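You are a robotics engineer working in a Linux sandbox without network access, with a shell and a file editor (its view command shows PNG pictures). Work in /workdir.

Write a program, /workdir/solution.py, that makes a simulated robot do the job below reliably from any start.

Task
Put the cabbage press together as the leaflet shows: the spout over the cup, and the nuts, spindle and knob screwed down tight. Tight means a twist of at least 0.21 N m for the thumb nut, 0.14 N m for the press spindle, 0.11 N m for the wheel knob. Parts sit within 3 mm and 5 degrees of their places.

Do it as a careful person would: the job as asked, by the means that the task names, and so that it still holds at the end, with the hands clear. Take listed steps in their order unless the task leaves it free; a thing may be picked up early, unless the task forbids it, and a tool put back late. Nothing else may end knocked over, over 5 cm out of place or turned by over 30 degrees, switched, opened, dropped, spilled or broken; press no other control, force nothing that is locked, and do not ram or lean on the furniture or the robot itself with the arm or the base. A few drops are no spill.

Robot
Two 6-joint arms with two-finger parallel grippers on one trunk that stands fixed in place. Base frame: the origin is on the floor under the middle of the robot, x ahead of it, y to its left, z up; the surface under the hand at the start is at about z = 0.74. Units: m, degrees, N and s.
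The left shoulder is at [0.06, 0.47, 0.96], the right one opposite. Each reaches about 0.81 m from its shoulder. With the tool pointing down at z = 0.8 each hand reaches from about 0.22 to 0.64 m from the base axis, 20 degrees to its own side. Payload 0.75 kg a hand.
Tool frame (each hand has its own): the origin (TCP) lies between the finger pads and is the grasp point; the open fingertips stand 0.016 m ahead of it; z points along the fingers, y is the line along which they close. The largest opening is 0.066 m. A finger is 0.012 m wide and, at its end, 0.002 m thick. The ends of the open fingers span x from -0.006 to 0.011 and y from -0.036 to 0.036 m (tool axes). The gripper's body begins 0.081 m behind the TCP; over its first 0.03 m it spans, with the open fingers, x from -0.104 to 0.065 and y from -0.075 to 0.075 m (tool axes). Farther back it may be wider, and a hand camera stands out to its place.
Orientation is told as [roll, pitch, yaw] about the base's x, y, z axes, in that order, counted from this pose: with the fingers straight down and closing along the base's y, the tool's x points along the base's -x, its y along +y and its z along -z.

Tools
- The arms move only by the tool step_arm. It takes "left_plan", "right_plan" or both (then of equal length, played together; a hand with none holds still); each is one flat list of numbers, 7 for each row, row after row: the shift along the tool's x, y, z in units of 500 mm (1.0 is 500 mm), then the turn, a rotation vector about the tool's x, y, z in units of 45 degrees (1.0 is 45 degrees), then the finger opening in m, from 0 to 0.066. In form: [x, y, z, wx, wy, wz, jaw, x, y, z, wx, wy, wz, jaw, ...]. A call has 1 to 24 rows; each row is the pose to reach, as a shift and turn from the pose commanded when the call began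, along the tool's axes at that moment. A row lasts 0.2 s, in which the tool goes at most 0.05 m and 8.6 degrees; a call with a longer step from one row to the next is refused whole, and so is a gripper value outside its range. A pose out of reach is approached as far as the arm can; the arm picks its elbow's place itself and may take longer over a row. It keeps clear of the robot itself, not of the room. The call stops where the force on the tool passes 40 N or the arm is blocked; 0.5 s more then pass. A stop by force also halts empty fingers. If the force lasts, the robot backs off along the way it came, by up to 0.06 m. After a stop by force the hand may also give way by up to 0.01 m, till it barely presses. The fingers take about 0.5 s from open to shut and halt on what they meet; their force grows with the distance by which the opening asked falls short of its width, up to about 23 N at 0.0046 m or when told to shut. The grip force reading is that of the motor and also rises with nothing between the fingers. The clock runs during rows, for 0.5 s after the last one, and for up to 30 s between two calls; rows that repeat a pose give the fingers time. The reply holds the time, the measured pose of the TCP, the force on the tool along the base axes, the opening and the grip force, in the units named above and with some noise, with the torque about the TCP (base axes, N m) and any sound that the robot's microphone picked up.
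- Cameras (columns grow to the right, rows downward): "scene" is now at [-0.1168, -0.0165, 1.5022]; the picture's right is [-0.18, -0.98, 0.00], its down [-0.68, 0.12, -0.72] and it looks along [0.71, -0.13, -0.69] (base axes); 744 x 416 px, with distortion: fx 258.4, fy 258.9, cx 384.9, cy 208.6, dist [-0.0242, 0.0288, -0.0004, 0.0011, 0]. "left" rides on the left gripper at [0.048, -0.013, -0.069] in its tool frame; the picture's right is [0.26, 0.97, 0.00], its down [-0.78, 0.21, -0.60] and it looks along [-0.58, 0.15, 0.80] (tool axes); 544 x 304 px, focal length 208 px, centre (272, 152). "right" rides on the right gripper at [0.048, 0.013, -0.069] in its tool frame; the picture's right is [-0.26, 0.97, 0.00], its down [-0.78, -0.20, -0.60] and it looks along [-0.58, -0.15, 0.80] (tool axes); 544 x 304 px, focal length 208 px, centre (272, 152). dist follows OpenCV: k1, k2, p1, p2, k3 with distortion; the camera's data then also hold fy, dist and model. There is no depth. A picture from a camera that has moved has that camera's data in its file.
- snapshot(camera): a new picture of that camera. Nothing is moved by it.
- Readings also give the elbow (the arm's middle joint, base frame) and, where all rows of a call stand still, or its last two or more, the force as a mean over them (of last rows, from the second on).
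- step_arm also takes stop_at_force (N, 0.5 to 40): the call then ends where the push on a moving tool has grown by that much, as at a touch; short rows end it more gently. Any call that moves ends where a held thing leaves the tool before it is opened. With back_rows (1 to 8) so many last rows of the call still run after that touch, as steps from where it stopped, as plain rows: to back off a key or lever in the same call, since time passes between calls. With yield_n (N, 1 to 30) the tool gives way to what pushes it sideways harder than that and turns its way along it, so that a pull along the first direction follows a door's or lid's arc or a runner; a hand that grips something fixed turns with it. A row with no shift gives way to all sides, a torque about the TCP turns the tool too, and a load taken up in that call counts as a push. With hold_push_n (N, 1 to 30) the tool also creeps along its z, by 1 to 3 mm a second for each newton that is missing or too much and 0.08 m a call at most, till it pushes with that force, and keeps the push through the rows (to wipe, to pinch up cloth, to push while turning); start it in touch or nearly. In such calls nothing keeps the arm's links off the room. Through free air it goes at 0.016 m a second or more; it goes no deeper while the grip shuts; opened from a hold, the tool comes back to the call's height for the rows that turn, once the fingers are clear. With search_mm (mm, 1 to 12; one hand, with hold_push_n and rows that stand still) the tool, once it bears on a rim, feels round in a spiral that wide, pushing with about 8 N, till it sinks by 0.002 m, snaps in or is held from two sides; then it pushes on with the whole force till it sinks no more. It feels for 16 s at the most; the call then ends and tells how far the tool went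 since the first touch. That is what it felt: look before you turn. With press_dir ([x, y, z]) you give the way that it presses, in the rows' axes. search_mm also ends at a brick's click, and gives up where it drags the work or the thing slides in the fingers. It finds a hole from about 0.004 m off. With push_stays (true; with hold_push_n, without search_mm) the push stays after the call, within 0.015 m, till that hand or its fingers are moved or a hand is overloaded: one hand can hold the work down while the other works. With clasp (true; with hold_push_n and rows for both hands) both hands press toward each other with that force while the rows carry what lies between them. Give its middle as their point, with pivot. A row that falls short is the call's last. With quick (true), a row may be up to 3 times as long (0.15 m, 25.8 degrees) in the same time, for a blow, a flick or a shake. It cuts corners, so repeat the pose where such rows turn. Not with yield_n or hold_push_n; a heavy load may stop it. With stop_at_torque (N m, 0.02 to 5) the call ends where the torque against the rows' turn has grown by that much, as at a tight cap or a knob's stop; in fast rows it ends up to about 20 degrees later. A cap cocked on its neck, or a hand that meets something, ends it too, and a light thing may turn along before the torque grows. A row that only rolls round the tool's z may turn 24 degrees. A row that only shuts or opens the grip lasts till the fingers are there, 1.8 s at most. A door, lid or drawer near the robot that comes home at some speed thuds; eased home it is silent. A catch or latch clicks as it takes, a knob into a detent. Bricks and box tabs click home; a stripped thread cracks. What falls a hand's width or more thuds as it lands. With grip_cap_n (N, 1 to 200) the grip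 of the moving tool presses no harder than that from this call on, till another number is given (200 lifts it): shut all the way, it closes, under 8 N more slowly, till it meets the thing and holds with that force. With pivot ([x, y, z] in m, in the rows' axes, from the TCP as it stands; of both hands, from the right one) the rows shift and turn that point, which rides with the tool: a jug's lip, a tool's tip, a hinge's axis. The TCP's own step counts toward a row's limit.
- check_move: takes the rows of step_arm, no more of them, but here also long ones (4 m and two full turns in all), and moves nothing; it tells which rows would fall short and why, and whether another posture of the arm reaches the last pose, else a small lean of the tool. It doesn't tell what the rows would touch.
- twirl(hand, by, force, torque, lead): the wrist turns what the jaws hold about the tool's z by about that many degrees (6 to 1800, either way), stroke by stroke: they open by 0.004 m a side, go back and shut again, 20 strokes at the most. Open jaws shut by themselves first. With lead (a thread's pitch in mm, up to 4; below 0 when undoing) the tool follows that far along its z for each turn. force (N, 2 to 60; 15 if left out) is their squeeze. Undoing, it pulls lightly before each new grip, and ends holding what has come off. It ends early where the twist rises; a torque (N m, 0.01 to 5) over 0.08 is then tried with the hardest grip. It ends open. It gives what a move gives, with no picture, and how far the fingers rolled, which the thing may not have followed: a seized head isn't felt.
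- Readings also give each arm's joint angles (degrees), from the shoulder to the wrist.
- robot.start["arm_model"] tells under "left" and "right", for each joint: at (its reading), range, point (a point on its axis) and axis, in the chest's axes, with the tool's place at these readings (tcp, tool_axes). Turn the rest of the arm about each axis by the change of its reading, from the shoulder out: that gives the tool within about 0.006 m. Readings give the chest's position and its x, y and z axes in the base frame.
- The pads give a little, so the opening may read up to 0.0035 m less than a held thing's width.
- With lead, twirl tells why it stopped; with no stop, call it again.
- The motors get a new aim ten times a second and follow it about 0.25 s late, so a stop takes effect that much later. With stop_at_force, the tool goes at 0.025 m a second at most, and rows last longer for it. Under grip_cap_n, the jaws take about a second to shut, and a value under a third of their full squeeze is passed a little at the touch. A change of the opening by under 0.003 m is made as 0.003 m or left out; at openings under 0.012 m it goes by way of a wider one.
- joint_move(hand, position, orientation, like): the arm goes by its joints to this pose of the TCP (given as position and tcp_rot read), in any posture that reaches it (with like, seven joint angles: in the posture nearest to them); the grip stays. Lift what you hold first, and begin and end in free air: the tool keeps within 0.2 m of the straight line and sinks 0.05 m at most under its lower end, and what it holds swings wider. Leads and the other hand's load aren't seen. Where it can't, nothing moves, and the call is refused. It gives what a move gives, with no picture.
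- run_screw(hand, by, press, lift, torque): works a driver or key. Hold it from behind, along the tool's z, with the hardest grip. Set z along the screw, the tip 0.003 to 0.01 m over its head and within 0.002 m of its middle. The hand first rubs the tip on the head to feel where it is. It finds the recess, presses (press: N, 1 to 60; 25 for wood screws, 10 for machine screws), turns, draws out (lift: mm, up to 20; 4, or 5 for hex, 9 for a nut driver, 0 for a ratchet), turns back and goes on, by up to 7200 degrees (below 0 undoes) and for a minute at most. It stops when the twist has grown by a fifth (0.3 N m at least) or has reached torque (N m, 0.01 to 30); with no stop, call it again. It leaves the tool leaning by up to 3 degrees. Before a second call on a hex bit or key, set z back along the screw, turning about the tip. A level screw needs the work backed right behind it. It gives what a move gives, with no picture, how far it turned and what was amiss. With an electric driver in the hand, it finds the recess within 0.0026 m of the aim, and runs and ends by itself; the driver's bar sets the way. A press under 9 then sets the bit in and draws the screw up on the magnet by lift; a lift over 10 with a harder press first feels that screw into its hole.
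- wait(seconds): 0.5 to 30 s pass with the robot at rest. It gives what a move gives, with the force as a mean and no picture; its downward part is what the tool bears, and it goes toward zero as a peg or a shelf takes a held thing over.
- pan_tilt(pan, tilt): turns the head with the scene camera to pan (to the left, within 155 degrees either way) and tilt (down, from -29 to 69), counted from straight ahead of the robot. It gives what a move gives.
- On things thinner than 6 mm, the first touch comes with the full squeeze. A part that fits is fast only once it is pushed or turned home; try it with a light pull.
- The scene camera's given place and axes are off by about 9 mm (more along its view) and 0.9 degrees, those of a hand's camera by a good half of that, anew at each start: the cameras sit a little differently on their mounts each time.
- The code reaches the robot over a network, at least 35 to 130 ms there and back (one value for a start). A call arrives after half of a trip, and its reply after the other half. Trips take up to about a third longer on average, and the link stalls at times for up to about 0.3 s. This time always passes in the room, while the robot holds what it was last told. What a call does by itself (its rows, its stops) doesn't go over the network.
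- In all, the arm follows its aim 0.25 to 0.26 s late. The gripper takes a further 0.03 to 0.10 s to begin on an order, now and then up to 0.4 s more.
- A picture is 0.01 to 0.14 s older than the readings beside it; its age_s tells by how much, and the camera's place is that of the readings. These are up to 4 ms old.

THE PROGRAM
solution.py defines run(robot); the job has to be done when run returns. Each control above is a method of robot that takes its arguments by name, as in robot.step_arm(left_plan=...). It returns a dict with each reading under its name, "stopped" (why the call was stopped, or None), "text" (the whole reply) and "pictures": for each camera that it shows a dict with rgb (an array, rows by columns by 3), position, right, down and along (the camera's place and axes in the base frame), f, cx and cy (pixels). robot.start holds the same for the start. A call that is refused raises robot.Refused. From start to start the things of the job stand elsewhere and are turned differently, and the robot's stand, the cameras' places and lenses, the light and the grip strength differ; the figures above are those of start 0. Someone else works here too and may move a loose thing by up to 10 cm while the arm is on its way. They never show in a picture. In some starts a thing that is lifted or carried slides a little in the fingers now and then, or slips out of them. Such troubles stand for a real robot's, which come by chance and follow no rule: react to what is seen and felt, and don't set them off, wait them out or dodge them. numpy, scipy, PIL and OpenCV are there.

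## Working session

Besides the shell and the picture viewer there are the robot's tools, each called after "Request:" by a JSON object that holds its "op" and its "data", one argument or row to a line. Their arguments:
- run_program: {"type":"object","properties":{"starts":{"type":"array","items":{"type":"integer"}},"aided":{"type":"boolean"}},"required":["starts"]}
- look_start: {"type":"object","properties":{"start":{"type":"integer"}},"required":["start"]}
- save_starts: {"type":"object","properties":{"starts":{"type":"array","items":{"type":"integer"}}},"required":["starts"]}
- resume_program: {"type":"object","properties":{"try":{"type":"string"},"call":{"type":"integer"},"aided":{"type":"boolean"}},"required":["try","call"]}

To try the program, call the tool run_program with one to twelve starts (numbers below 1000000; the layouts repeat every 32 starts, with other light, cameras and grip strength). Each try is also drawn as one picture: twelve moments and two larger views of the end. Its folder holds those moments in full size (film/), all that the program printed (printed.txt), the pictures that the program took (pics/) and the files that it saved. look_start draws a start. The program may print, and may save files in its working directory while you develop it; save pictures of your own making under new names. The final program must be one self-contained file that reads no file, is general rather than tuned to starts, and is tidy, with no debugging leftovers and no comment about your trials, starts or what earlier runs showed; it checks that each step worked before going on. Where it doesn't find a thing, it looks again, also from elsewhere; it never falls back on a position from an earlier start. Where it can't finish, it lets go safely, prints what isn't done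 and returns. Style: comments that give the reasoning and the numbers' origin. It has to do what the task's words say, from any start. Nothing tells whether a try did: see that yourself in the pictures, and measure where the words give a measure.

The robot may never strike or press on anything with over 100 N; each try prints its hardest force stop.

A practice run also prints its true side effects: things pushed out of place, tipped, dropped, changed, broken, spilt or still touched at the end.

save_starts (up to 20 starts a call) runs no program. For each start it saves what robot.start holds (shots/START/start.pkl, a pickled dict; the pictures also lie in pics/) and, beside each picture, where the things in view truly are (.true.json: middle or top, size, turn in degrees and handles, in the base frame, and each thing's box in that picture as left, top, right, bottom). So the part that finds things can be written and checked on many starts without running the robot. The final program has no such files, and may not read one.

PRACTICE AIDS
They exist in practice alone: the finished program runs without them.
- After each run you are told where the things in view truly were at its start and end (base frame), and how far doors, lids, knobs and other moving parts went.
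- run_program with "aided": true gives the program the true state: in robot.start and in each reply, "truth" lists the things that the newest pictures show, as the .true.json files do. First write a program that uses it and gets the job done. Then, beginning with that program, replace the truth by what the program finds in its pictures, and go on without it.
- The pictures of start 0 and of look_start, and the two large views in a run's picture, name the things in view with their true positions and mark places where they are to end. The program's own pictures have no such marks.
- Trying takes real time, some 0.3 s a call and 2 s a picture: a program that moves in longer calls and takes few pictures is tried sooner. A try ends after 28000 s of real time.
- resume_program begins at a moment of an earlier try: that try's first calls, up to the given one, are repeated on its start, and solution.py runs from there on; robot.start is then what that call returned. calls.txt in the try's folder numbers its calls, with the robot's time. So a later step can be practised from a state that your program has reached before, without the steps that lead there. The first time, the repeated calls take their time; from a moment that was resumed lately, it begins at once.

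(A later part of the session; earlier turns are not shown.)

```bash
cd /workdir; cat src/h_arms.py src/g_room.py
```

```text
from g3_bench import *

# ----------------------------------------------------------------------------
# Moving the arms. Poses are true poses; the joint offsets are taken out on the way to the robot.
# ----------------------------------------------------------------------------

# Measured as command less reading over many moves: the arm's weight bends each joint by this much
# for each metre of its lever, and friction holds it behind by a fixed angle and a share of that bend.
GIVE = np.array([0, 2.2, 2.05, 8, 6, 0]) * DEG
SOFTNESS = np.array([0.62, 0.24, 0.21, 0.9, 0.67, 0.9]) * DEG          # and each N m of torque by this much
FRICTION, LOADED_FRICTION = np.array([0.29, 0.11, 0.14, 0.12, 0.12, 0.5]) * DEG, 0.55
# The heavier parts, in units of the arm's weight, which is about 9 N.
WEIGHT = dict(beam=0.5, pan=0.3, sleeve=0.15, plunger=0.15, basket=0.15, wheel=0.15, spindle=0.1)
PARK = {hand: pose((0.29, side * 0.40, 1.06), FINGERS_DOWN) for hand, side in zip(HANDS, (1, -1))}


class Trouble(Exception):
    """A step did not work out."""


def sag(hand, q, load):
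    """How far the commands must lie off a posture to bear the arm, whose weight acts about 5 cm beyond the wrist, and a load."""
    *_, bent, tool = links(hand, q[..., None, :] + 1e-4 * np.eye(7, 6, -1))
    height = bent[..., 2, 3] + 0.05 * bent[..., 2, 2] + load * tool[..., 2, 3]
    return GIVE * (height[..., 1:] - height[..., :1]) / 1e-4


def lifted(hand, T, height, inward):
    """The joints for the pose raised to a height and drawn toward the shoulder, farther if reach asks for it."""
    way = unit((SHOULDER[hand] - T[:3, 3]) * [1, 1, 0])
    trials = shifted(T, max(height - T[2, 3], 0) * EZ + np.outer(inward + np.arange(0, 0.1, 0.005), way))
    q, spare = joints_for(hand, trials)
    return np.clip(q[np.argmax(spare > 4 * MM)], JOINT_LOW, JOINT_HIGH)


def paced(hand, corners):
    """Postures for the rows along a joint path: rounded at its corners and slow at both ends."""
    fine = np.vstack([np.linspace(a, b, 60, endpoint=False) for a, b in zip(corners, corners[1:])] + [corners[-1:]])
    T = tool_at(hand, fine)
    shift = np.linalg.norm(np.diff(T[:, :3, 3], axis=0), axis=1)
    swing = np.arccos(np.clip((np.einsum('nij,nij->n', T[1:, :3, :3], T[:-1, :3, :3]) - 1) / 2, -1, 1))
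    gone = np.r_[0, np.cumsum(shift)]
    stride = np.minimum(0.044, 0.014 + 0.4 * np.minimum(gone, gone[-1] - gone))[1:]
    clock = np.r_[0, np.cumsum(np.maximum(shift / stride, swing / (7.8 * DEG)) + 1e-9)]
    ticks = np.linspace(0, clock[-1], int(np.ceil(clock[-1])) + 1)
    q = np.stack([np.interp(ticks, clock, joint) for joint in fine.T], -1)
    q[1:-1] = (q[:-2] + 2 * q[1:-1] + q[2:]) / 4
    return q


class Arms:
    def __init__(self, robot, world):
        self.robot, self.world, self.reading = robot, world, robot.start
        self.bias, self.roughness = ({hand: np.full(6, first) for hand in HANDS} for first in (0.0, 1.0))
        self.aim = {hand: self.command(hand, world.joints[hand]) for hand in HANDS}   # as last commanded
        self.jaw, self.adrift = dict.fromkeys(HANDS, WIDE), set(HANDS)

    def call(self, control, **arguments):
        self.reading = getattr(self.robot, control)(**arguments)
        self.world.update(self.reading)
        note_call(self, control, arguments)  #dev
        return self.reading

    def reading_for(self, hand, T):
        """What the joints read when the tool truly lies at T."""
        return joints_for(hand, nudged(T, -self.world.slop[hand]))[0] - self.world.offsets[hand]

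    def sag(self, hand, q):
        return sag(hand, q, WEIGHT.get(kind_of(self.world.held(hand) or 'nothing'), 0)) + self.bias[hand]

    def friction(self, hand, q):
        return self.roughness[hand] * (FRICTION + LOADED_FRICTION * np.abs(self.sag(hand, q) - self.bias[hand]))

    def command(self, hand, q, lead=0):
        """The pose to command so that the joints read q, with their commands ahead of them by lead."""
        return tool_at(hand, q + self.sag(hand, q) + lead)

    def play(self, tracks, **options):
        """Command a list of poses for one hand or both; returns why it was stopped, or None."""
        for first in range(0, len(next(iter(tracks.values()))), 24):
            plans = {}
            for hand, track in tracks.items():
                steps = [inverse(self.aim[hand]) @ T for T in track[first:first + 24]]
                rows = [[*S[:3, 3] / 0.5, *turn_of(S) / (45 * DEG), self.jaw[hand]] for S in steps]
                plans[hand + '_plan'] = np.ravel(rows).tolist()
            reading = self.call('step_arm', **plans, **options)
            stopped = reading['stopped'] or ('out of reach' if 'out of reach' in reading['text'] else None)
            for hand, track in tracks.items():
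                self.aim[hand] = track[first:first + 24][-1]
                if stopped or 'hold_push_n' in options:
                    self.lose_aim(hand)
                if stopped and 'left the tool' in stopped and self.world.held(hand):
                    self.world.drop(self.world.held(hand))
            note_aim(self)  #dev
            if stopped:
                return stopped
        return None

    def lose_aim(self, hand):
        """The robot has changed the commanded pose by itself, so that it is only roughly known."""
        reset = 'the measured one' in self.reading['text']
        self.aim[hand] = read_pose(self.reading, hand) if reset else self.command(hand, self.world.joints[hand])
        self.adrift.add(hand)

    def regain_aim(self, hand):
        """Rows count from the commanded pose, so it has to be known: a joint move on the spot sets it."""
        if hand in self.adrift:
            self.aim[hand] = T = self.command(hand, self.world.joints[hand])
            self.call('joint_move', hand=hand, position=T[:3, 3].tolist(), like=list(self.reading[hand + '_joint angles']),
                      orientation=Rotation.from_matrix(T[:3, :3] @ FINGERS_DOWN).as_euler('xyz', degrees=True).tolist())
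            self.adrift.remove(hand)

    def line(self, hand, goal, stride=0.04, count=1, start=None):
        """Poses on the straight way from the commanded one to a goal."""
        start = self.aim[hand] if start is None else start
        step = step_between(start, goal)
        count = int(np.ceil(max(size(step[:3]) / stride, size(step[3:]) / (7 * DEG), count)))
        return [nudged(start, step * (k + 1) / count) for k in range(count)]

    def grip(self, hand, opening, **options):
        self.jaw[hand] = float(np.clip(opening, 0, WIDE))
        self.play({hand: [self.aim[hand]]}, **options)

    def load(self, hand):
        name = self.world.held(hand)
        return None if name is None else moved(self.world.poses[name], SKIN[kind_of(name)])

    def cloud(self, hand):
        return arm_cloud(hand, self.world.posture(hand), self.world.opening[hand], self.load(hand))

    def route(self, hand, goal, other):
        """Postures on a free way to the goal: direct if there is room, else over the top."""
        room, here = Room(self.world, hand, other=other), self.world.at(hand)
        first, last = self.world.posture(hand), joints_for(hand, goal)[0]
        opening = max(self.world.opening[hand], self.jaw[hand])
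        ways = [[first, last]] + [[first, lifted(hand, here, z, inward), lifted(hand, goal, z, inward), last]
                                  for inward in (0, 0.07, 0.15) for z in (0.84, 0.89, 0.94, 0.99, 1.04, 1.09, 1.14)]
        best = -np.inf, None
        for q in sorted((paced(hand, way) for way in ways), key=len):
            fine = np.stack([q[:-1], (q[:-1] + q[1:]) / 2], 1).reshape(-1, 6)
            fine = np.vstack([fine, q[-1:]])
            gaps, places = room.gaps(arm_cloud(hand, fine, opening, self.load(hand))), tool_at(hand, fine)[:, :3, 3]
            # Under way the arm cuts corners and wants 2 cm; near the ends it has what the ends have.
            away = [np.linalg.norm(places - places[k], axis=1) for k in (0, -1)]
            wanted = np.minimum(np.minimum(gaps[0] + 0.15 * away[0], max(gaps[-1], 0) + 0.15 * away[1]) - 2 * MM, 0.02)
            best = max(best, (float((gaps - wanted).min()), q), key=lambda pair: pair[0])
            if best[0] >= 0:
                break
        return best

    def travel(self, hand, goal):
        """Go to a pose through free air; the other arm is parked first if it is in the way."""
        other = OTHER[hand]
        self.regain_aim(hand)
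        spare, q = self.route(hand, goal, self.cloud(other))
        if goal is not PARK[hand] and not self.world.held(other):
            near = Room(self.world, hand, {}, self.cloud(other), floor=False)
            if near.around(goal, self.jaw[hand], self.load(hand)) < 0.03 or spare < min(self.route(hand, goal, None)[0], 0):
                self.travel(other, PARK[other])
                spare, q = self.route(hand, goal, self.cloud(other))
        note('travel', hand, goal[:3, 3], 'spare', round(spare / MM, 1), 'rows', len(q))  #dev
        if spare < -8 * MM:
            raise Trouble(f'no free way for the {hand} arm')
        q, track = np.vstack([q[:-1] - self.world.offsets[hand], self.reading_for(hand, goal)]), []
        ways = np.tanh(np.diff(q, axis=0) / (0.2 * DEG))
        for T in self.command(hand, q[1:], self.friction(hand, q[1:]) * ways):
            track += self.line(hand, T, 0.049, start=track[-1] if track else None)
        stopped = self.play({hand: track})
        if stopped:
            raise Trouble(f'the {hand} arm was stopped: {stopped}')
        self.learn(hand, ways[-1])

    def lead(self, hand):
        """How far the joints' commands now lie ahead of them, beyond what is reckoned with."""
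        q = self.world.joints[hand]
        return joints_for(hand, self.aim[hand])[0] - self.sag(hand, q) - q

    def learn(self, hand, way):
        """After a move through free air, the lead that was not foreseen corrects the sag and the friction."""
        lead, friction = self.lead(hand), self.friction(hand, self.world.joints[hand])
        way = np.where(np.abs(way) > 0.9, np.sign(way), np.sign(lead) * (np.abs(lead) > friction))
        excess = np.abs(way) * lead - way * friction
        self.bias[hand] = np.clip(self.bias[hand] + 0.55 * excess, -2 * DEG, 2 * DEG)
        self.roughness[hand] = np.clip(self.roughness[hand] * (1 + 0.2 * np.clip(way * excess / friction, -1, 1)), 0.6, 1.8)

    def urge(self, hand, change):
        """The lead for that change. Joints that are to stay get little, so that their friction holds them."""
        friction = self.friction(hand, self.world.joints[hand])
        return np.where(np.abs(change) > 0.05 * DEG, np.sign(change) * friction, np.clip(self.lead(hand), -0.4 * friction, 0.4 * friction))

    def straight(self, hand, goal, stride):
        """The commands for a straight way to a near pose."""
        q, end = self.world.joints[hand], self.reading_for(hand, goal)
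        lead = self.urge(hand, end - q)
        track = self.line(hand, self.command(hand, end, lead), stride, start=self.command(hand, q, lead))
        return self.line(hand, track[0], 0.049) + track[1:]

    def glide(self, hand, goal, stride=0.012, free=False, **options):
        """Go straight to a near pose; free tells that nothing is touched there."""
        before = self.world.joints[hand]
        stopped = self.play({hand: self.straight(hand, goal, stride)}, **options)
        if free and stopped:
            raise Trouble(f'the {hand} hand was stopped: {stopped}')
        if free:
            self.learn(hand, np.tanh((self.world.joints[hand] - before) / (0.25 * DEG)))
        return stopped

    def relax(self, *hands):
        """Command the arms to where they are, so that they push on nothing."""
        goals = {hand: self.command(hand, self.world.joints[hand]) for hand in hands}
        count = max(len(self.line(hand, goals[hand])) for hand in hands)
        self.play({hand: self.line(hand, goals[hand], count=count) for hand in hands})

    def haul(self, goals, force):
        """Lead both hands to their goals, commanded so far ahead that each pulls with that force."""
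        commands = {}
        for hand, T in goals.items():
            q = self.reading_for(hand, T)
            J = jacobian(hand, q)
            turning = np.tanh(np.linalg.solve(J, np.r_[unit(force[:2]), 0, 0, 0, 0]) / 0.3)
            commands[hand] = self.command(hand, q, self.friction(hand, q) * turning + SOFTNESS * (force @ J[:3]))
        count = max(len(self.line(hand, commands[hand], 0.008)) for hand in HANDS)
        return self.play({hand: self.line(hand, commands[hand], count=count) for hand in HANDS})

    def inch(self, hand, point, shifts, joints=(1, 1, 0, 0, 1, 0)):
        """Changes of only some joints that shift a point of the tool about that far. The elbow sticks most."""
        tool = self.world.at(hand)
        J = (passed_on(tool, pose(carry(tool, point))) @ jacobian(hand, self.world.posture(hand)))[:3] * joints
        return shifts @ np.linalg.solve(J @ J.T + 0.02 ** 2 * np.eye(3), J)

    def shift_joints(self, hand, change, stride=0.012, **options):
        return self.glide(hand, nudged(tool_at(hand, self.world.posture(hand) + change), self.world.slop[hand]), stride, **options)

    def dip(self, hand, point, depth, **options):
        """Lower the tool by the shoulder alone. Near the shoulder's height that is straight down, and no other joint comes unstuck."""
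        level = abs(carry(self.world.at(hand), point)[2] - SHOULDER[hand][2]) < 0.1
        return self.shift_joints(hand, self.inch(hand, point, -depth * EZ, (0, 1, 0, 0, not level, 0)), 0.004, **options)

    def wiggle(self, hand, point, middle, radius, press, guided):
        """Lead a point of the tool about a middle and back to it, while it bears on something by that overtravel.

        To find a guide it goes once round. In a guide it jams at the sides, so there it crosses the middle
        again and again while the wrist rocks.
        """
        angles = np.linspace(0, np.pi, 22) if guided else np.linspace(0, 2.5 * np.pi, 11)
        radii, rock = (radius * np.sin(3 * angles), 1.5 * DEG * np.sin(4 * angles)) if guided else (radius, 0 * angles)
        angles = angles + self.world.random.uniform(0, 2 * np.pi)
        figure = np.pad(np.c_[radii * np.cos(angles), radii * np.sin(angles), 0 * angles], ((0, 2), (0, 0)))
        shifts = (middle - carry(self.world.at(hand), point)) * [1, 1, 0] + figure - press * EZ
        q = self.world.joints[hand] + self.inch(hand, point, shifts) + np.outer(np.r_[rock, 0, 0], np.eye(6)[5])
        ways = np.tanh((np.diff(q, axis=0, prepend=self.world.joints[hand][None]) + [0, 0.06 * DEG, 0, 0, 0, 0]) / (0.03 * DEG))
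        return self.play({hand: list(self.command(hand, q, self.friction(hand, q) * ways))})

    def settle(self, hand, goal, point=np.zeros(3), across=1.3 * MM, upward=2.5 * MM, tries=4):
        """Work against the joints' friction till a point of the tool lies where the goal pose has it."""
        for attempt in range(tries + 1):
            tool = self.world.at(hand)
            miss, turned = carry(goal, point) - carry(tool, point), size(step_between(tool, goal)[3:])
            note('   settle', hand, (miss / MM).round(1), round(turned / DEG, 1), (self.bias[hand] / DEG).round(1)[:5], self.roughness[hand].round(1)[:5])  #dev
            if attempt == tries or size(miss[:2]) < across and abs(miss[2]) < upward and turned < 1.5 * DEG:
                return miss
            if abs(miss[2]) > 6 * MM or size(miss[:2]) > 3 * MM or turned > 1.5 * DEG:
                self.glide(hand, goal, free=True)
            else:
                self.shift_joints(hand, self.inch(hand, point, miss), free=True)
from f_sight import *

# ----------------------------------------------------------------------------
# Room to move: the arms and what they carry are clouds of balls, the rest are solids.
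# ----------------------------------------------------------------------------


def moved(T, balls):
    """Balls carried by one pose or by many."""
    centres = balls[:, :3] @ np.swapaxes(T[..., :3, :3], -1, -2) + T[..., None, :3, 3]
    return np.concatenate([centres, np.broadcast_to(balls[:, 3:], centres.shape[:-1] + (1,))], -1)


def finger_cloud(opening):
    one = FINGER_BALLS + [0, opening / 2, 0, 0]
    return np.vstack([one, one * [1, -1, 1, 1]])


def arm_cloud(hand, q, opening, load=None):
    """The balls of an arm in one posture or many; load is more balls, in the tool's frame."""
    _, _, rolled, bent, tool = links(hand, q)
    forearm = np.array([(0, 0, -z, 0.045) for z in np.arange(0, 0.31, 0.05)])
    in_tool = [finger_cloud(opening), BODY_BALLS] + ([] if load is None else [load])
    return np.concatenate([moved(tool, np.vstack(in_tool)), moved(rolled, forearm),
                           moved(bent, np.array([(0, 0, 0.04, 0.042)]))], -2)


def standing_parts(world, *but):
    return {name: world.at(name) for name in world.parts() if world.parents[name] not in HANDS and name not in but}


class Room:
    """The things that one arm has to keep clear of: parts by name and pose, the other arm's balls, and the table."""

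    GUARD = 0.014                        # the robot refuses to come this near to its own body
    FAR = 0.04                           # gaps wider than this are all the same

    def __init__(self, world, hand=None, parts=None, other=None, floor=True):
        self.parts = standing_parts(world) if parts is None else parts
        # While a part is lost, the arms stay higher than the tallest loose one, a sleeve on its peg.
        self.hand, self.other, self.floor = hand, other, floor and TABLE + (0.125 if world and world.lost else 0)

    def gaps(self, balls):
        """The free space round each cloud of balls (... x balls x 4)."""
        flat = balls.reshape(-1, 4)
        points, gap = flat[:, :3], np.full(len(flat), self.FAR)
        if self.floor:
            gap = np.minimum(gap, np.minimum(points[:, 2] - self.floor, PLATFORM.distance(points) - self.GUARD) - flat[:, 3])
        for name, T in self.parts.items():
            kind = kind_of(name)
            near = np.flatnonzero(np.linalg.norm(points - carry(T, MIDDLE[kind]), axis=1) < BOUND[kind] + flat[:, 3] + self.FAR)
            if len(near):
                local = carry(inverse(T), points[near])
                off = np.min([solid.distance(carry(inverse(solid.frame), local)) for solid in SHAPES[kind]], 0)
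                gap[near] = np.minimum(gap[near], off - flat[near, 3])
        if self.other is not None:
            apart = cKDTree(self.other[:, :3]).query(points, 6, distance_upper_bound=0.14)
            radii = np.r_[self.other[:, 3], 0][apart[1]]
            gap = np.minimum(gap, (apart[0] - radii).min(1) - flat[:, 3])
        return gap.reshape(balls.shape[:-1]).min(-1)

    def around(self, T, opening, load=None):
        """The least free space round the arm at some tool poses."""
        return float(np.min(self.gaps(arm_cloud(self.hand, joints_for(self.hand, T)[0], opening, load))))
```

```bash
cd /workdir; cat src/g2_plans.py src/d_shapes.py
```

```text
from g_room import *

# ----------------------------------------------------------------------------
# Choosing grips, and places to look from.
# ----------------------------------------------------------------------------

WIDE = 0.066
LIFT = 0.04                              # a part is raised this far before it is carried; the board's pegs are shorter
BACK_OFF = 0.04                          # the hand waits this far before a grip, and leaves as far after it
# Where a part is gripped, in mm: the width between the pads, that spot's distance from the part's axis,
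# its height, and how far before the TCP it lies (the tips reach to 16); then the price of that hold,
# and by how many degrees the pads are out of square with the axis.
Hold = namedtuple('Hold', 'width radius height ahead price skew', defaults=[0, 0])
HOLDS = dict(cup=[Hold(47, 0, 18, 8)], pan=[Hold(2.6, 58.7, 23.5, 6)], basket=[Hold(4.7, 46, 50, 2)],
             plunger=[Hold(20.6, 0, 54, 5)], sleeve=[Hold(19.8, 0, 104, 4), Hold(19.8, 0, 85, 4, 0.3)],
             beam=[Hold(31.8, 0, 9, 10)], nut=[Hold(29, 0, 10, 9)], knob=[Hold(25.2, 0, 11, 8)],
             wheel=[Hold(8, 41.8, 7, 11.5)], spindle=[Hold(27.5, 0, 47.5, 8), Hold(6.8, 0, 67, 9, 1.0)])
# Makeshift holds, to get a lying part out of a bad place.
MAKESHIFT = 4.0
RESCUES = dict(sleeve=[Hold(19.8, 0, 60, 10, MAKESHIFT)],
               spindle=[Hold(27.5, 0, 47.5, 8, MAKESHIFT), Hold(27.5, 0, 47.5, 12, MAKESHIFT + 0.5),
                        *[Hold(13.2, 0, height, 11, MAKESHIFT + 0.5) for height in (12, 26)], Hold(6.8, 0, 73, 11, MAKESHIFT + 1.5),
                        *[Hold(29.3, 0, 47.5, 9, MAKESHIFT + abs(skew) / 12, skew) for skew in (-30, -15, 15, 30)]])
AIR = 14 * MM                            # the fingers open this much wider than the part


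class Grips:
    """All ways to grip one kind of part: tool poses in the part's frame, with widths and prices."""

    def __init__(self, kind):
        self.poses, self.widths, self.prices = np.zeros((0, 4, 4)), np.zeros(0), np.zeros(0)
        headings = np.arange(0, 360, 180 if kind == 'beam' else 15)
        if kind in BY_WALL:
            self.add(HOLDS[kind], headings, np.arange(-50, 51, 10), (1, -1))
        else:
            self.add(HOLDS[kind], headings, np.arange(-110, 111, 10))
        if kind in RESCUES:              # a lying part has its y axis level
            self.add(RESCUES[kind], np.array([-12, 0, 12, 168, 180, 192]), np.r_[-150:-29:5, 30:151:5])

    def add(self, holds, headings, tilts, sides=(0,)):
        heading, tilt, which, side = (a.ravel() for a in np.meshgrid(headings * DEG, tilts * DEG, range(len(holds)), sides))
        width, radius, height, ahead, price, skew = np.array(holds)[which].T
        axes = about(2, heading) @ about(0, skew * DEG) @ aimed(0 * heading, tilt)
        spot = (side * radius)[:, None] * axes[..., 1] + np.outer(height, EZ)
        self.poses = np.vstack([self.poses, pose((spot - ahead[:, None] * axes[..., 2]) * MM, axes)])
        self.widths = np.r_[self.widths, width * MM]
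        self.prices = np.r_[self.prices, price + np.abs(side) * (tilt / (30 * DEG)) ** 2]       # a tilt at a wall lets the part swing


GRIPS = {kind: Grips(kind) for kind in HOLDS}


def backed_off(T, distance=BACK_OFF):
    """The tool drawn back from a grip, half along the fingers and half upward."""
    return shifted(T, distance * unit(EZ - T[..., :3, 2]))


def strain(hand, *poses, margin=4 * MM):
    """How awkward the worst of these poses is; infinite where one is not within reach by that margin."""
    worst = 0
    for T in poses:
        q, spare = joints_for(hand, T)
        tilt = np.arccos(np.clip(-T[..., 2, 2], -1, 1))
        cost = ((tilt / (50 * DEG)) ** 2 + 3 * np.exp(-np.maximum(spare, 0) / 0.008) + 0.3 * (q[..., 3] / (60 * DEG)) ** 2
                + 0.15 * (q[..., 5] / np.pi) ** 2 + 0.5 * np.exp((JOINT_LOW[4] - q[..., 4]) / (10 * DEG)))
        worst = np.maximum(worst, np.where(spare > margin, cost, np.inf))
    return worst


class Stop:
    """One end of a move: the poses in which a part may be taken up or set down there, all alike but for
    place and yaw, each with a price; how far straight up the part goes from there; and the other parts' poses."""

    def __init__(self, world, name, poses, rise=LIFT, prices=0.0, others=None):
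        self.world, self.name, self.rise, self.known = world, name, rise, {}
        self.others = others or standing_parts(world, name)
        self.poses = np.reshape(poses, (-1, 4, 4))
        self.prices = np.zeros(len(self.poses)) + prices

    def strains(self, hand, grips, margin=4 * MM):
        """For each of the part's poses and each grip."""
        balls = moved(self.poses[0] @ grips, np.vstack([BODY_BALLS, finger_cloud(GRIPS[kind_of(self.name)].widths.min())]))
        free = (balls[..., 2] - balls[..., 3]).min(-1) > TABLE
        cost, T = np.full((len(self.poses), len(grips)), np.inf), self.poses[:, None] @ grips[free]
        cost[:, free] = strain(hand, T, backed_off(T), shifted(T, self.rise * EZ), margin=margin) + self.prices[:, None]
        return cost

    def crowding(self, hand, k, grip, width):
        """How tight it is for the hand there; infinite where it would touch something."""
        T = self.poses[k] @ grip
        key = hand, (np.round(T, 4) + 0.0).tobytes()
            way = np.array([T, backed_off(T, 0.3 * BACK_OFF), backed_off(T)])
            gap = -np.inf
            if Room(self.world, hand, {self.name: self.poses[k]}).around(way, width + AIR) > 0:
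                room = Room(self.world, hand, self.others, floor=False)
                gap = min(room.around(way, width + AIR), room.around(shifted(T, np.outer((0.5, 1), self.rise * EZ)), width))
            # The balls are a little larger than the hand, so in need it may graze another part.
            self.known[key] = 2 * np.exp(-gap / (4 * MM)) + 2 * MAKESHIFT * (gap < 0.5 * MM) if gap > -1 * MM else np.inf


Move = namedtuple('Move', 'cost hand grip width goal')


def best_move(source, target):
    """The best hand and grip to bring a part from one stop to the other, or None.

    Crowding is slow to work out, so it is added only to the option that is the cheapest so far.
    """
    grips, options, rows = GRIPS[kind_of(source.name)], [], []
    for hand in HANDS:
        first = source.strains(hand, grips.poses)[0] + grips.prices
        usable = np.argsort(first)[:np.isfinite(first).sum()]
        if len(usable) * len(target.poses) > 1e5:            # too many to try: only the best grips that have room
            roomy = (j for j in usable if np.isfinite(source.crowding(hand, 0, grips.poses[j], grips.widths[j])))
            usable = np.fromiter(islice(roomy, int(1e5 / len(target.poses))), int)
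        options += [(hand, grips.poses[j], grips.widths[j]) for j in usable]
        rows.append((first[usable] + target.strains(hand, grips.poses[usable])).T)
    total, checked = np.vstack(rows), set()
    while np.isfinite(total.min(initial=np.inf)):
        j, k = np.unravel_index(total.argmin(), total.shape)
        hand, grip, width = options[j]
        if j not in checked:
            total[j] += source.crowding(hand, 0, grip, width)
            checked.add(j)
        elif (j, k) not in checked:
            total[j, k] += target.crowding(hand, k, grip, width) - 0.15          # near the best will do
            checked.add((j, k))
        else:
            return Move(total[j, k], hand, grip, width, target.poses[k])
    return None


def best_goal(target, hand):
    """The best of a stop's poses for the part as it now lies in the hand, or None."""
    grip = inverse(target.world.poses[target.name])
    cost = target.strains(hand, grip[None], margin=1 * MM)[:, 0]
    for k in np.argsort(cost)[:min(np.isfinite(cost).sum(), 40)]:
        cost[k] += min(target.crowding(hand, k, grip, target.world.opening[hand]), 3)
        if cost.argmin() == k:
            break
    return target.poses[cost.argmin()] if np.isfinite(cost.min()) else None


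def viewpoints(world, hand, point, far, slant, heading=None):
    """Tool poses that show a point from about that far and that slant off the vertical, best first."""
    turns = np.meshgrid(heading_to(hand, point) + np.arange(-80, 81, 20) * DEG, np.arange(-40, 61, 10) * DEG,
                        np.array([0, -50, 50, -100, 100, -150, 150]) * DEG, far * np.array([0.85, 1, 1.2, 1.5, 1.9]))
    around, tilt, roll, distance = (a.ravel() for a in turns)
    axes, camera = aimed(around, tilt, roll), world.poses[hand + ' camera']
    sight = axes @ camera[:3, :3] @ unit(np.array([0, -0.38, 1]))        # above the fingers in the picture
    T = pose(point - distance[:, None] * sight - axes @ camera[:3, 3], axes)
    q = joints_for(hand, T)[0]
    cost = (0.5 * strain(hand, T) + ((np.arccos(-sight[:, 2]) - slant) / (20 * DEG)) ** 2 + 6 * np.log(distance / far) ** 2
            + 0.2 * np.abs(q - world.posture(hand)).max(1))
    if heading is not None:
        cost += (wrap(np.arctan2(sight[:, 1], sight[:, 0]) - heading) / (35 * DEG)) ** 2
    return T[np.argsort(cost)[:np.isfinite(cost).sum()]]
from b_chain import *
from c_pictures import *

# ----------------------------------------------------------------------------
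# Shapes, in mm, as measured in close-up pictures. A part's origin is the middle of its
# foot, with z up as it sits in the press.
# ----------------------------------------------------------------------------

ROD_Y, RING_X = 85, -78                  # from the pedestal's axis, with x away from the robot
ALONG_X = about(1, np.pi / 2)
SHAPES = dict(
    base=[Block('green', (-111.5, 59.3), (-104.4, 104.4), (3, 12.4)),
          Round('green', 45.3, 12.4, 45.6, top=40),
          Round('steel', 27.3, 12.4, 17.9, 'ti', bore=24.1, at=(RING_X, 0)),
          *[Round('steel', 3.6, 12.4, 152, 's', at=(0, y)) for y in (-ROD_Y, ROD_Y)],
          *[Round('steel', 3.3, 152, 167, 'ts', at=(0, y)) for y in (-ROD_Y, ROD_Y)]],
    cup=[Round('white', 22.5, 1, 26, 'tis', bore=20.1, top=23.7), Round('white', 20.1, 0, 3, '')],
    pan=[Round('steel', 60, 3, 30, 'tis', bore=57.4), Round('steel', 57.4, 0, 8, ''),
         Round('steel', 42.4, 8, 13.3, 't'), Round('steel', 4, 60, 79, 'ts', at=(0, 0, 8), axes=ALONG_X)],
    basket=[Round('wood', 48.3, 1, 62, 'tijs', bore=43.6)],
    plunger=[Round('wood', 42.1, 1, 8.7), Round('steel', 10.3, 8.7, 65, 'ts')],
    sleeve=[Round('steel', 9.9, 0, 121, 'tbis', bore=4.6)],
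    beam=[Block('green', (-103, 103), (-15.9, 15.9), (0.5, 16)),
          *[Round('hole', r, 15.9, 16.05, 't', at=(x, 0)) for x, r in ((-ROD_Y, 3.9), (0, 6.3), (ROD_Y, 3.9))]],
    nut=[Round('brass', 14.6, 4.9, 15, 'tbsi', bore=4.5), Round('brass', 9, 0, 4.9, '')],
    spindle=[Round('steel', 6.6, 0.5, 40, 'bs'), Round('brass', 13.6, 40, 55), Round('steel', 3.4, 55, 81.5, 'ts')],
    wheel=[Round('red', 45.8, 2.6, 10.1, 'tbijs', bore=37.8), Round('red', 11.9, 0, 14, 'ti', bore=4.2),
           *[Round('red', 3.2, 12, 38, 's', at=(0, 0, 6.5), axes=about(2, a * DEG) @ ALONG_X) for a in (0, 120, 240)]],
    knob=[Round('black', 12.6, 0.5, 17.9), Round('black', 12.6, 17.9, 23, 'ts', top=7.9)],
    board=[Block('wood', (-84.7, 84.7), (-29.6, 29.6), (0, 11.3)), Round('wood', 14, 11.3, 36, 'ti', bore=7.1, at=(55, 0))],
    leaflet=[Block('paper', (0, 1), (-210, 210), (0, 305), axes=about(1, 30 * DEG))])


DETAIL = dict(board=1, pan=3, wheel=2, beam=1)       # from this solid on, a shape tells what its outline cannot: socket, spout, spokes, holes
BY_WALL = ('pan', 'basket', 'wheel')       # too wide for the fingers, so held by the wall or rim


def kind_of(name):
    return name.split()[0]


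def finger(side):
    """One finger of the shut gripper: its tapered end, whose edges show well, and its root."""
    def level(x0, x1, inner, outer, z):
        return (x0, x1, *sorted((side * inner, side * outer)), z)
    return [Wedge('finger', level(-15.4, 16.6, 3.8, 19.9, -25), level(-1.35, 8.95, 0, 0.1, 15.5)),
            Wedge('finger', level(-27, 35, 6, 25, -58), level(-16, 19, 3.8, 21, -25), edges=False),
            Wedge('finger', level(-22, 28, 6, 26, -81), level(-27, 35, 6, 25, -58), edges=False)]


FINGERS = {side: finger(side) for side in (1, -1)}
RAIL = Block('black', (-25, 25), (-75, 75), (-102, -81), '')
MOTOR = Block('black', (-28, 28), (-32, 32), (-165, -102), '')
CAMERA = Block('black', (25, 65), (-28, 28), (-98, -66), '')
BRACKET = Block('black', (-104, -25), (-24, 24), (-150, -81), '')
WRIST, LOWER_ARM, UPPER = Round('black', 38, -30, 60, ''), Round('black', 38, -300, 0, ''), Round('black', 45, 0, 300, '')
PLATFORM = Block('black', (-300, 175), (-700, 700), (740, 835), '')      # what the arms stand on, from the table's height up


def finger_balls():
    """Balls that fill the +y finger, with its pad; a row is x, y, z and radius."""
    zs = (-75, -58, -40, -25, -14, -5, 2, 7, 11, 14.5)
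    low, high = np.interp(zs, (-58, -25, 0, 16), (-27, -16, -7, -6)), np.interp(zs, (-58, -25, 16), (35, 19, 9.5))
    inner, outer = np.interp(zs, (-58, -25, -5), (6, 3.8, 0)), np.interp(zs, (-58, -25, 16), (26, 20.5, 2))
    return np.array([(x, (a + b) / 2, z, (b - a) / 2) for z, x0, x1, a, b in zip(zs, low, high, inner, outer)
                     for x in np.linspace(x0 + (b - a) / 2, x1 - (b - a) / 2, 4)]) * MM


def block_balls(block, radius):
    grid = [np.linspace(a + 0.7 * radius, b - 0.7 * radius, max(round((b - a) / (1.5 * radius)), 1))
            for a, b in zip(block.low, block.high)]
    return np.array([(x, y, z, radius) for x in grid[0] for y in grid[1] for z in grid[2]])


def skin_balls(kind, pitch=11 * MM):
    """Balls that cover a part's surface."""
    grid = np.stack(np.meshgrid(*[np.arange(-20, 26) * pitch] * 3), -1).reshape(-1, 3)
    off = np.min([solid.distance(carry(inverse(solid.frame), grid)) for solid in SHAPES[kind]], 0)
    near = np.abs(off) < 0.5 * pitch
    return np.c_[grid[near], np.maximum(1 * MM - off[near], 0)]


FINGER_BALLS = finger_balls()
BODY_BALLS = np.vstack([block_balls(RAIL, 17 * MM), block_balls(MOTOR, 24 * MM),
                        block_balls(CAMERA, 16 * MM), block_balls(BRACKET, 19 * MM)])
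SKIN = {kind: skin_balls(kind) for kind in SHAPES}
# The middle and radius of a ball round each part.
MIDDLE = {kind: (balls[:, :3].min(0) + balls[:, :3].max(0)) / 2 for kind, balls in SKIN.items()}
BOUND = {kind: np.linalg.norm(balls[:, :3] - MIDDLE[kind], axis=1).max() + 8 * MM for kind, balls in SKIN.items()}
```

```bash
cd /workdir; cat src/g3_bench.py
```

```text
from g2_plans import *

# ----------------------------------------------------------------------------
# Where the press stands while it is built. A nut can be spun only with the fingers upright, and no arm
# reaches far like that. So the press is slid toward the robot, and back to its place at the end;
# parts that lie in its way are laid aside first.
# ----------------------------------------------------------------------------

# In the leaflet's order: where a part's foot comes to rest, in mm from the pedestal's foot; the yaws that
# it may have there, in degrees (None: any); how many mm above that it meets its guide; and how far from
# a shoulder, in m, the hand can still put it there. A screw comes to rest on the start of its thread.
Seat = namedtuple('Seat', 'place yaws entry reach')
SEATS = {'cup': Seat((-77.5, 0, 13.8), None, 4.5, 0.71), 'pan': Seat((0, 0, 40), (180,), 6, 0.72),
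         'basket': Seat((0, 0, 50), None, 5, 0.72), 'plunger': Seat((0, 0, 55), None, 57, 0.67),
         'sleeve right': Seat((0, -ROD_Y, 14), None, 153, 0.705), 'sleeve left': Seat((0, ROD_Y, 14), None, 153, 0.705),
         'beam': Seat((0, 0, 135), (90, -90), 32, 0.68),
         'nut left': Seat((0, ROD_Y, 158), None, 9, 0.70), 'nut right': Seat((0, -ROD_Y, 158), None, 9, 0.70),
         'spindle': Seat((0, 0, 151), None, 0, 0.70), 'wheel': Seat((0, 0, 176), None, 26, 0.68),
         'knob': Seat((0, 0, 198.5), None, 4, 0.70)}
HOVER = 0.025                            # a part arrives this far over its guide
UPRIGHT_REACH = dict(nut=0.563, spindle=0.563, knob=0.552)       # by the arm's lengths, less 1 cm
POST_REACH = 0.77                        # for the nearly level hand that holds a rod
POST_OPENING = 0.036
# The prices of sliding the press once, and of laying a part aside: more where it may tip, roll or swing.
SLIDE = 1.0
RELAY = dict(dict.fromkeys(HOLDS, 1.8), nut=1.2, knob=1.2, beam=2.5, spindle=2.0, sleeve=8.0, board=np.inf, leaflet=np.inf)
Action = namedtuple('Action', 'what name how')
NEAR_HOME = 0.03                         # the task allows 5 cm


def first_of(options):
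    return next((option for option in options if option), None)


def seats(name, base):
    seat = SEATS[name]
    return base @ np.array([pose(np.multiply(seat.place, MM), about(2, yaw * DEG)) for yaw in seat.yaws or range(0, 360, 15)])


def seat_stop(world, name, others=None):
    others = others or standing_parts(world, name)
    return Stop(world, name, seats(name, others['base']), SEATS[name].entry * MM + HOVER, others=others)


def loose_parts(world):
    return [name for name in standing_parts(world, 'base') if world.parents[name] is None]


def post_of(hand, base):
    return carry(base, np.array([0, ROD_Y * MM if hand == 'left' else -ROD_Y * MM, 0]))


def off_plate(points):
    """How far points, given in the base's frame, lie beside its plate; below 0 they are over it."""
    plate = SHAPES['base'][0]
    out = np.maximum(plate.low[:2] - points[..., :2], points[..., :2] - plate.high[:2])
    return np.linalg.norm(np.maximum(out, 0), axis=-1) + np.minimum(out.max(-1), 0)


def resting(name, T):
    """The pose at the origin in which a part that now has pose T can be laid on the table."""
    axes = about(1, 82 * DEG) if name == 'spindle' and lean_of(T) > 20 * DEG else np.eye(3)
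    lowest = 13.6 * MM * axes[2, 0] + 40 * MM * axes[2, 2] if axes[2, 0] else 0
    return pose((0, 0, TABLE - lowest), axes)


class Bench:
    """The part of the table that the kit lies on; front is the x of the table's near edge."""

    def __init__(self, world, front):
        self.world, self.home, self.relays = world, world.at('base'), dict.fromkeys(SEATS, 0)
        self.barred, self.stuck, self.unfit = [], set(), []        # places, parts and (part, place) that proved no good
        kit = np.vstack([self.skin(name) for name in standing_parts(world, 'leaflet')])
        self.low, self.high = np.array([front, kit[:, 1].min()]), kit[:, :2].max(0)

    def skin(self, name):
        return moved(self.world.at(name), SKIN[kind_of(name)])[:, :3]

    def places(self):
        """Where the pedestal might stand, with the plate all on the table; the first is where it does."""
        xs = np.arange(self.low[0] + 0.118, self.home[0, 3] + NEAR_HOME, 0.01)
        grid = np.array([(x, y, TABLE) for x in xs for y in np.arange(-0.16, 0.2, 0.01)])
        held = np.all([range_to(hand, grid + post_of(hand, self.home) - self.home[:3, 3]) < POST_REACH for hand in HANDS], 0)
        for place in [self.world.at('base')[:3, 3], *self.barred]:
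            held &= np.linalg.norm(grid - place, axis=1) > 0.016
        return np.vstack([self.world.at('base')[:3, 3], grid[held]])

    def in_way(self, name, places, margin=0.014):
        """Whether the plate comes too near to a part on its way to each of the places."""
        base, skin = self.world.at('base'), self.skin(name)
        outline = carry(inverse(base), np.c_[cv2.convexHull(skin[:, :2].astype(np.float32))[:, 0]] @ np.eye(2, 3))
        outline = np.vstack([np.linspace(a, b, 6) for a, b in zip(outline, np.roll(outline, 1, 0))])
        shifts = (places - base[:3, 3]) @ base[:3, :3]
        gap = np.min([off_plate(outline - share * shifts[:, None]).min(1) for share in np.linspace(0.1, 1, 7)], 0)
        return gap < min(margin, off_plate(outline).min() - 2 * MM)

    def efforts(self, name, places):
        """The price of building a part in with the press at each place: from where it lies, and once laid aside."""
        points, reach = places + self.home[:3, :3] @ np.multiply(SEATS[name].place, MM), SEATS[name].reach
        slack = np.where(np.arange(len(places)) == 0, 0.008, 0)        # the press ends a little off the place aimed at
        far = np.array([range_to(hand, points) for hand in HANDS]) - slack
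        price = np.where(far < reach, 1.8 * np.clip(1 - (reach - far) / 0.1, 0, 1) ** 3, np.inf)
        if kind_of(name) in UPRIGHT_REACH:
            price = price + np.where(far.min(0) < UPRIGHT_REACH[kind_of(name)], 0, np.inf)
        for place in (place for part, place in self.unfit if part == name):
            price[:, np.linalg.norm(places - place, axis=1) < 0.03 - slack] = np.inf
        ranges = np.array([range_to(hand, self.world.at(name)[:3, 3]) for hand in HANDS])
        beyond = ranges > max(0.72, ranges.min())        # such a hand gets the part only by way of the other one
        return (price + RELAY[kind_of(name)] * beyond[:, None]).min(0), price.min(0)

    def plan(self, names):
        """The cheapest places for the press while these parts go in, one for each: (price, places).

        A state of the search is the place and the set of parts laid aside so far.
        """
        places, loose = self.places(), loose_parts(self.world)
        hits = np.array([self.in_way(name, places) for name in loose])
        blockers = [frozenset(name for name, hit in zip(loose, column) if hit) for column in hits.T]
        states = {(0, frozenset()): (0.0, [])}
        for k, name in enumerate(names):
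            direct, relayed = self.efforts(name, places)
            cheapest = {aside: (price, way) for (_, aside), (price, way) in sorted(states.items(), key=lambda s: -s[1][0])}
            options = list(states.items())
            for aside, (price, way) in cheapest.items():
                for p in np.flatnonzero(np.isfinite(relayed[1:])) + 1:
                    more = blockers[p].difference(names[:k], aside)
                    toll = SLIDE + 2 * size(places[p] - places[way[-1] if way else 0]) + sum(RELAY[kind_of(n)] for n in more)
                    if more & self.stuck:                # later on there may be room for it
                        toll += 3 if way else np.inf
                    options.append(((p, aside | more), (price + toll, way)))
            states = {}
            for (p, aside), (price, way) in options:
                price += (relayed if name in aside else direct)[p]
                if price < states.get((p, aside), (np.inf,))[0]:
                    states[p, aside] = price, way + [p]
        away = np.linalg.norm(places - self.home[:3, 3], axis=1) > NEAR_HOME
        price, way = min(((price + SLIDE * away[p], way) for (p, _), (price, way) in states.items()), default=(np.inf, []))
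        return price, [None if p == 0 else pose(places[p], self.home[:3, :3]) for p in way]

    def hold(self, hand, goal):
        """How a hand holds its rod, low down, while the press slides to a goal: its poses, and the loose parts in its way."""
        world, start = self.world, self.world.at('base')
        path = np.linspace(post_of(hand, start), post_of(hand, goal), 5)
        aside, tilt, height = (a.reshape(-1, 1) for a in np.meshgrid(
            np.arange(-40, 41, 10) * DEG, np.arange(45, 86, 5) * DEG, np.arange(50, 91, 10) * MM))
        axes = aimed(heading_to(hand, path) + aside, tilt)
        T = pose(path + height[..., None] * EZ - 2 * MM * axes[..., 2], axes)
        T = np.concatenate([T[:, :1] @ pose(-BACK_OFF * EZ), T, T[:, -1:] @ pose(-BACK_OFF * EZ)], 1)
        cost = 0.3 * strain(hand, T).max(1) + ((height[:, 0] - 0.05) / 0.04) ** 2        # a high grip would tip the press
        cost += 1.5 * (1 - (axes[:, 2, :, 1] @ unit(path[-1] - path[0])) ** 2)          # pulled along the pads, a rod may slip out
        parts = standing_parts(world)
        press = Room(world, hand, {name: parts.pop(name) for name in list(parts) if 'base' in (name, world.parents[name])})
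        best = np.inf, None, []
        for k in np.argsort(cost):
            if cost[k] >= best[0]:
                break
            balls = arm_cloud(hand, joints_for(hand, T[k])[0], POST_OPENING)
            gap = press.gaps(balls - np.c_[path[[0, 0, 1, 2, 3, 4, 4]] - path[0], np.zeros(7)][:, None]).min()
            if gap > 3 * MM:
                near = [name for name in parts if Room(world, hand, {name: parts[name]}, floor=False).gaps(balls).min() < 8 * MM]
                price = cost[k] + np.exp(-gap / (4 * MM)) + sum(np.inf if name in self.stuck else RELAY[kind_of(name)] for name in near)
                best = min(best, (price, T[k, 1:-1], near), key=lambda option: option[0])
        return best[1:]

    def aside_stop(self, name, bases, rest=None):
        """The free spots for a part, clear of the plate wherever it is going to stand; rest is its pose at the origin."""
        world, kind, here = self.world, kind_of(name), self.world.at(name)
        rest = resting(name, here) if rest is None else rest
        middle = rest[:3, :3] @ MIDDLE[kind] * [1, 1, 0]
        first, near = self.low + 0.045, np.arange(-0.06, 0.061, 0.015)        # the middle stays well inside the table's edges
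        spots = [(x, y) for x in np.arange(first[0], self.high[0], 0.03) for y in np.arange(first[1], self.high[1], 0.03)]
        spots += [spot for spot in carry(here, MIDDLE[kind])[:2] + [(x, y) for x in near for y in near] if (spot > first).all()]
        poses = np.array([pose((*spot, 0), about(2, yaw_of(here) + turn * DEG)) @ shifted(rest, -middle)
                          for spot in spots for turn in range(0, 360, 30)])
        balls = moved(poses, SKIN[kind][::1 + len(SKIN[kind]) // 60])
        gap = np.minimum(Room(world, None, standing_parts(world, name), floor=False).gaps(balls), balls[..., 0].min(1) - self.low[0])
        gap = np.minimum(gap, 0.02 + (self.high - balls[..., :2]).min((1, 2)))
        for a, b in zip(bases, bases[1:]):
            for share in np.linspace(0, 1, 5):
                gap = np.minimum(gap, off_plate(carry(inverse(nudged(a, share * step_between(a, b))), balls[..., :3])).min(1) - 5 * MM)
        prices = 1.5 * np.linalg.norm(poses[:, :2, 3] - here[:2, 3], axis=1) + 3 * np.exp(-gap / 0.012)
        return Stop(world, name, poses[gap > 0.016], prices=prices[gap > 0.016])

    def foreseen(self, name, later):
        """The other parts' poses when this one's turn comes; later tells where the press stands for each, in order."""
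        world, base, others = self.world, later[name], standing_parts(self.world, name)
        others.update({other: base @ world.poses[other] for other in others if world.parents[other] == 'base'}, base=base)
        others.update({other: seats(other, base)[0] for other in list(later)[:list(later).index(name)]})
        return others

    def hemmed_in(self, name, later):
        """Whether no hand will get at the part when its turn comes."""
        stop = Stop(self.world, name, self.world.at(name), others=self.foreseen(name, later))
        return best_move(stop, stop) is None

    def covers(self, name):
        """Whether the part lies on another one, which would lift it along."""
        room = Room(self.world, None, {name: self.world.at(name)}, floor=False)
        return any(room.gaps(moved(shifted(self.world.at(other), height * EZ), SKIN[kind_of(other)] * [1, 1, 1, 0])) < -1 * MM
                   for other in loose_parts(self.world) if other != name and other in SEATS for height in (0.008, 0.015, 0.022))

    def relay(self, name, later, needed, via=()):
        """The action that lays a part aside where it can be taken up well for its seat, or None.

        Unless the relay is needed for that, any free spot does in the end. The press may first go via other poses.
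        """
        world, others, grips, onward = self.world, self.foreseen(name, later), GRIPS[kind_of(name)], np.inf
        bases = [world.at('base'), *via, *islice(later.values(), list(later).index(name) + 1)]
        spots, seat = self.aside_stop(name, bases), seat_stop(world, name, others)
        if not len(spots.poses) or self.relays[name] > 3:
            return None
        for hand in HANDS:
            second = seat.strains(hand, grips.poses) + grips.prices
            usable = np.flatnonzero(np.isfinite(second.min(0)) & (grips.prices < MAKESHIFT))
            second = [second[:, j].min() + seat.crowding(hand, second[:, j].argmin(), grips.poses[j], grips.widths[j]) for j in usable]
            onward = np.minimum(onward, (spots.strains(hand, grips.poses[usable]) + second).min(1, initial=np.inf))
        spots.prices += onward if needed else np.minimum(onward, 8)
        source, first = Stop(world, name, world.at(name)), None
        for _ in range(6):
            move = best_move(source, spots)
            if move is None:
                break
            after = best_move(Stop(world, name, move.goal, others=others), seat)
            if after and after.cost < 2 * MAKESHIFT:
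                return Action('relay', name, move)
            first = first or Action('relay', name, move)
            spots.prices[np.linalg.norm(spots.poses[:, :3, 3] - move.goal[:3, 3], axis=1) < 0.04] = np.inf
        return None if needed else first

    def toward(self, goal, later):
        """The next action in sliding the press to a goal, or None if that proves no good."""
        holds = {hand: self.hold(hand, goal) for hand in HANDS}
        blockers = [name for name in loose_parts(self.world) if self.in_way(name, goal[None, :3, 3])[0]]
        blockers += [name for _, near in holds.values() for name in near]
        if any(poses is None for poses, _ in holds.values()) or set(blockers) - set(later):
            self.barred.append(goal[:3, 3])
            return None
        if not blockers:
            return Action('slide', 'base', (goal, {hand: poses for hand, (poses, _) in holds.items()}))
        action = first_of(self.relay(name, later, False, [goal]) for name in blockers)
        if action is None:
            self.stuck.update(blockers)
        return action

    def detour(self, name, later):
        """The next action in sliding the press to where it leaves a hand room to take a part, or None."""
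        places, tried = self.places()[1:], []
        prices = 2 * np.linalg.norm(places - self.world.at('base')[:3, 3], axis=1)
        prices += sum(np.where(self.in_way(other, places), RELAY[kind_of(other)], 0) for other in loose_parts(self.world))
        for place in places[np.argsort(prices)[:np.isfinite(prices).sum()]]:
            if all(size(place - other) > 0.03 for other in [self.world.at('base')[:3, 3], *tried]):
                tried.append(place)
                goal = pose(place, self.home[:3, :3])
                action = None if self.hemmed_in(name, {name: goal}) else self.toward(goal, later)
                if action:
                    return action
        return None

    def rescue(self, later):
        """The action that gets a part out of a bad place while it can still be done, or None."""
        places = np.array([base[:3, 3] for base in later.values()])
        for k, name in enumerate(later):
            if self.covers(name):
                action = self.relay(name, later, False)
            elif not self.in_way(name, places[:k + 1]).any() and self.hemmed_in(name, later):
                action = self.relay(name, later, True) or (None if k else self.detour(name, later))
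            else:
                continue
            if action:
                return action
        return None

    def put(self, name, later):
        """The action that puts a part in, or first lays it where it is easier to take; else None."""
        move = best_move(Stop(self.world, name, self.world.at(name)), seat_stop(self.world, name))
        awkward = move is None or move.cost > 4 and kind_of(name) != 'sleeve' and not self.relays[name]
        return awkward and self.relay(name, later, True) or move and Action('put', name, move)

    def next_action(self, names):
        """What to do next so that these parts get into the press: a slide, a relay or the putting in of the first."""
        here, self.barred, self.stuck = self.world.at('base'), [], set()
        swapped = [{'nut left': 'nut right', 'nut right': 'nut left'}.get(name, name) for name in names]
        orders = [names, swapped] if {*names} == {*swapped} else [names]
        for _ in range(20):
            (_, way), order = min(((self.plan(order), order) for order in orders), key=lambda option: option[0][0])
            if not way:
                break
            name, later = order[0], {name: here if T is None else T for name, T in zip(order, way)}
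            action = self.rescue(later) or (self.put(name, later) if way[0] is None else self.toward(way[0], later))
            if action:
                return action
            if way[0] is None:
                if sum(part == name for part, _ in self.unfit) >= 3:
                    break
                self.unfit.append((name, here[:3, 3]))
        return None

    def way_home(self, names):
        """The next action in taking the press back, as far as the hands can go with it; these parts are still loose."""
        away = unit(self.world.at('base')[:3, 3] - self.home[:3, 3])
        return first_of(self.toward(shifted(self.home, short * away), dict.fromkeys(names, self.world.at('base')))
                        for short in (0.01, 0.02, NEAR_HOME))
```

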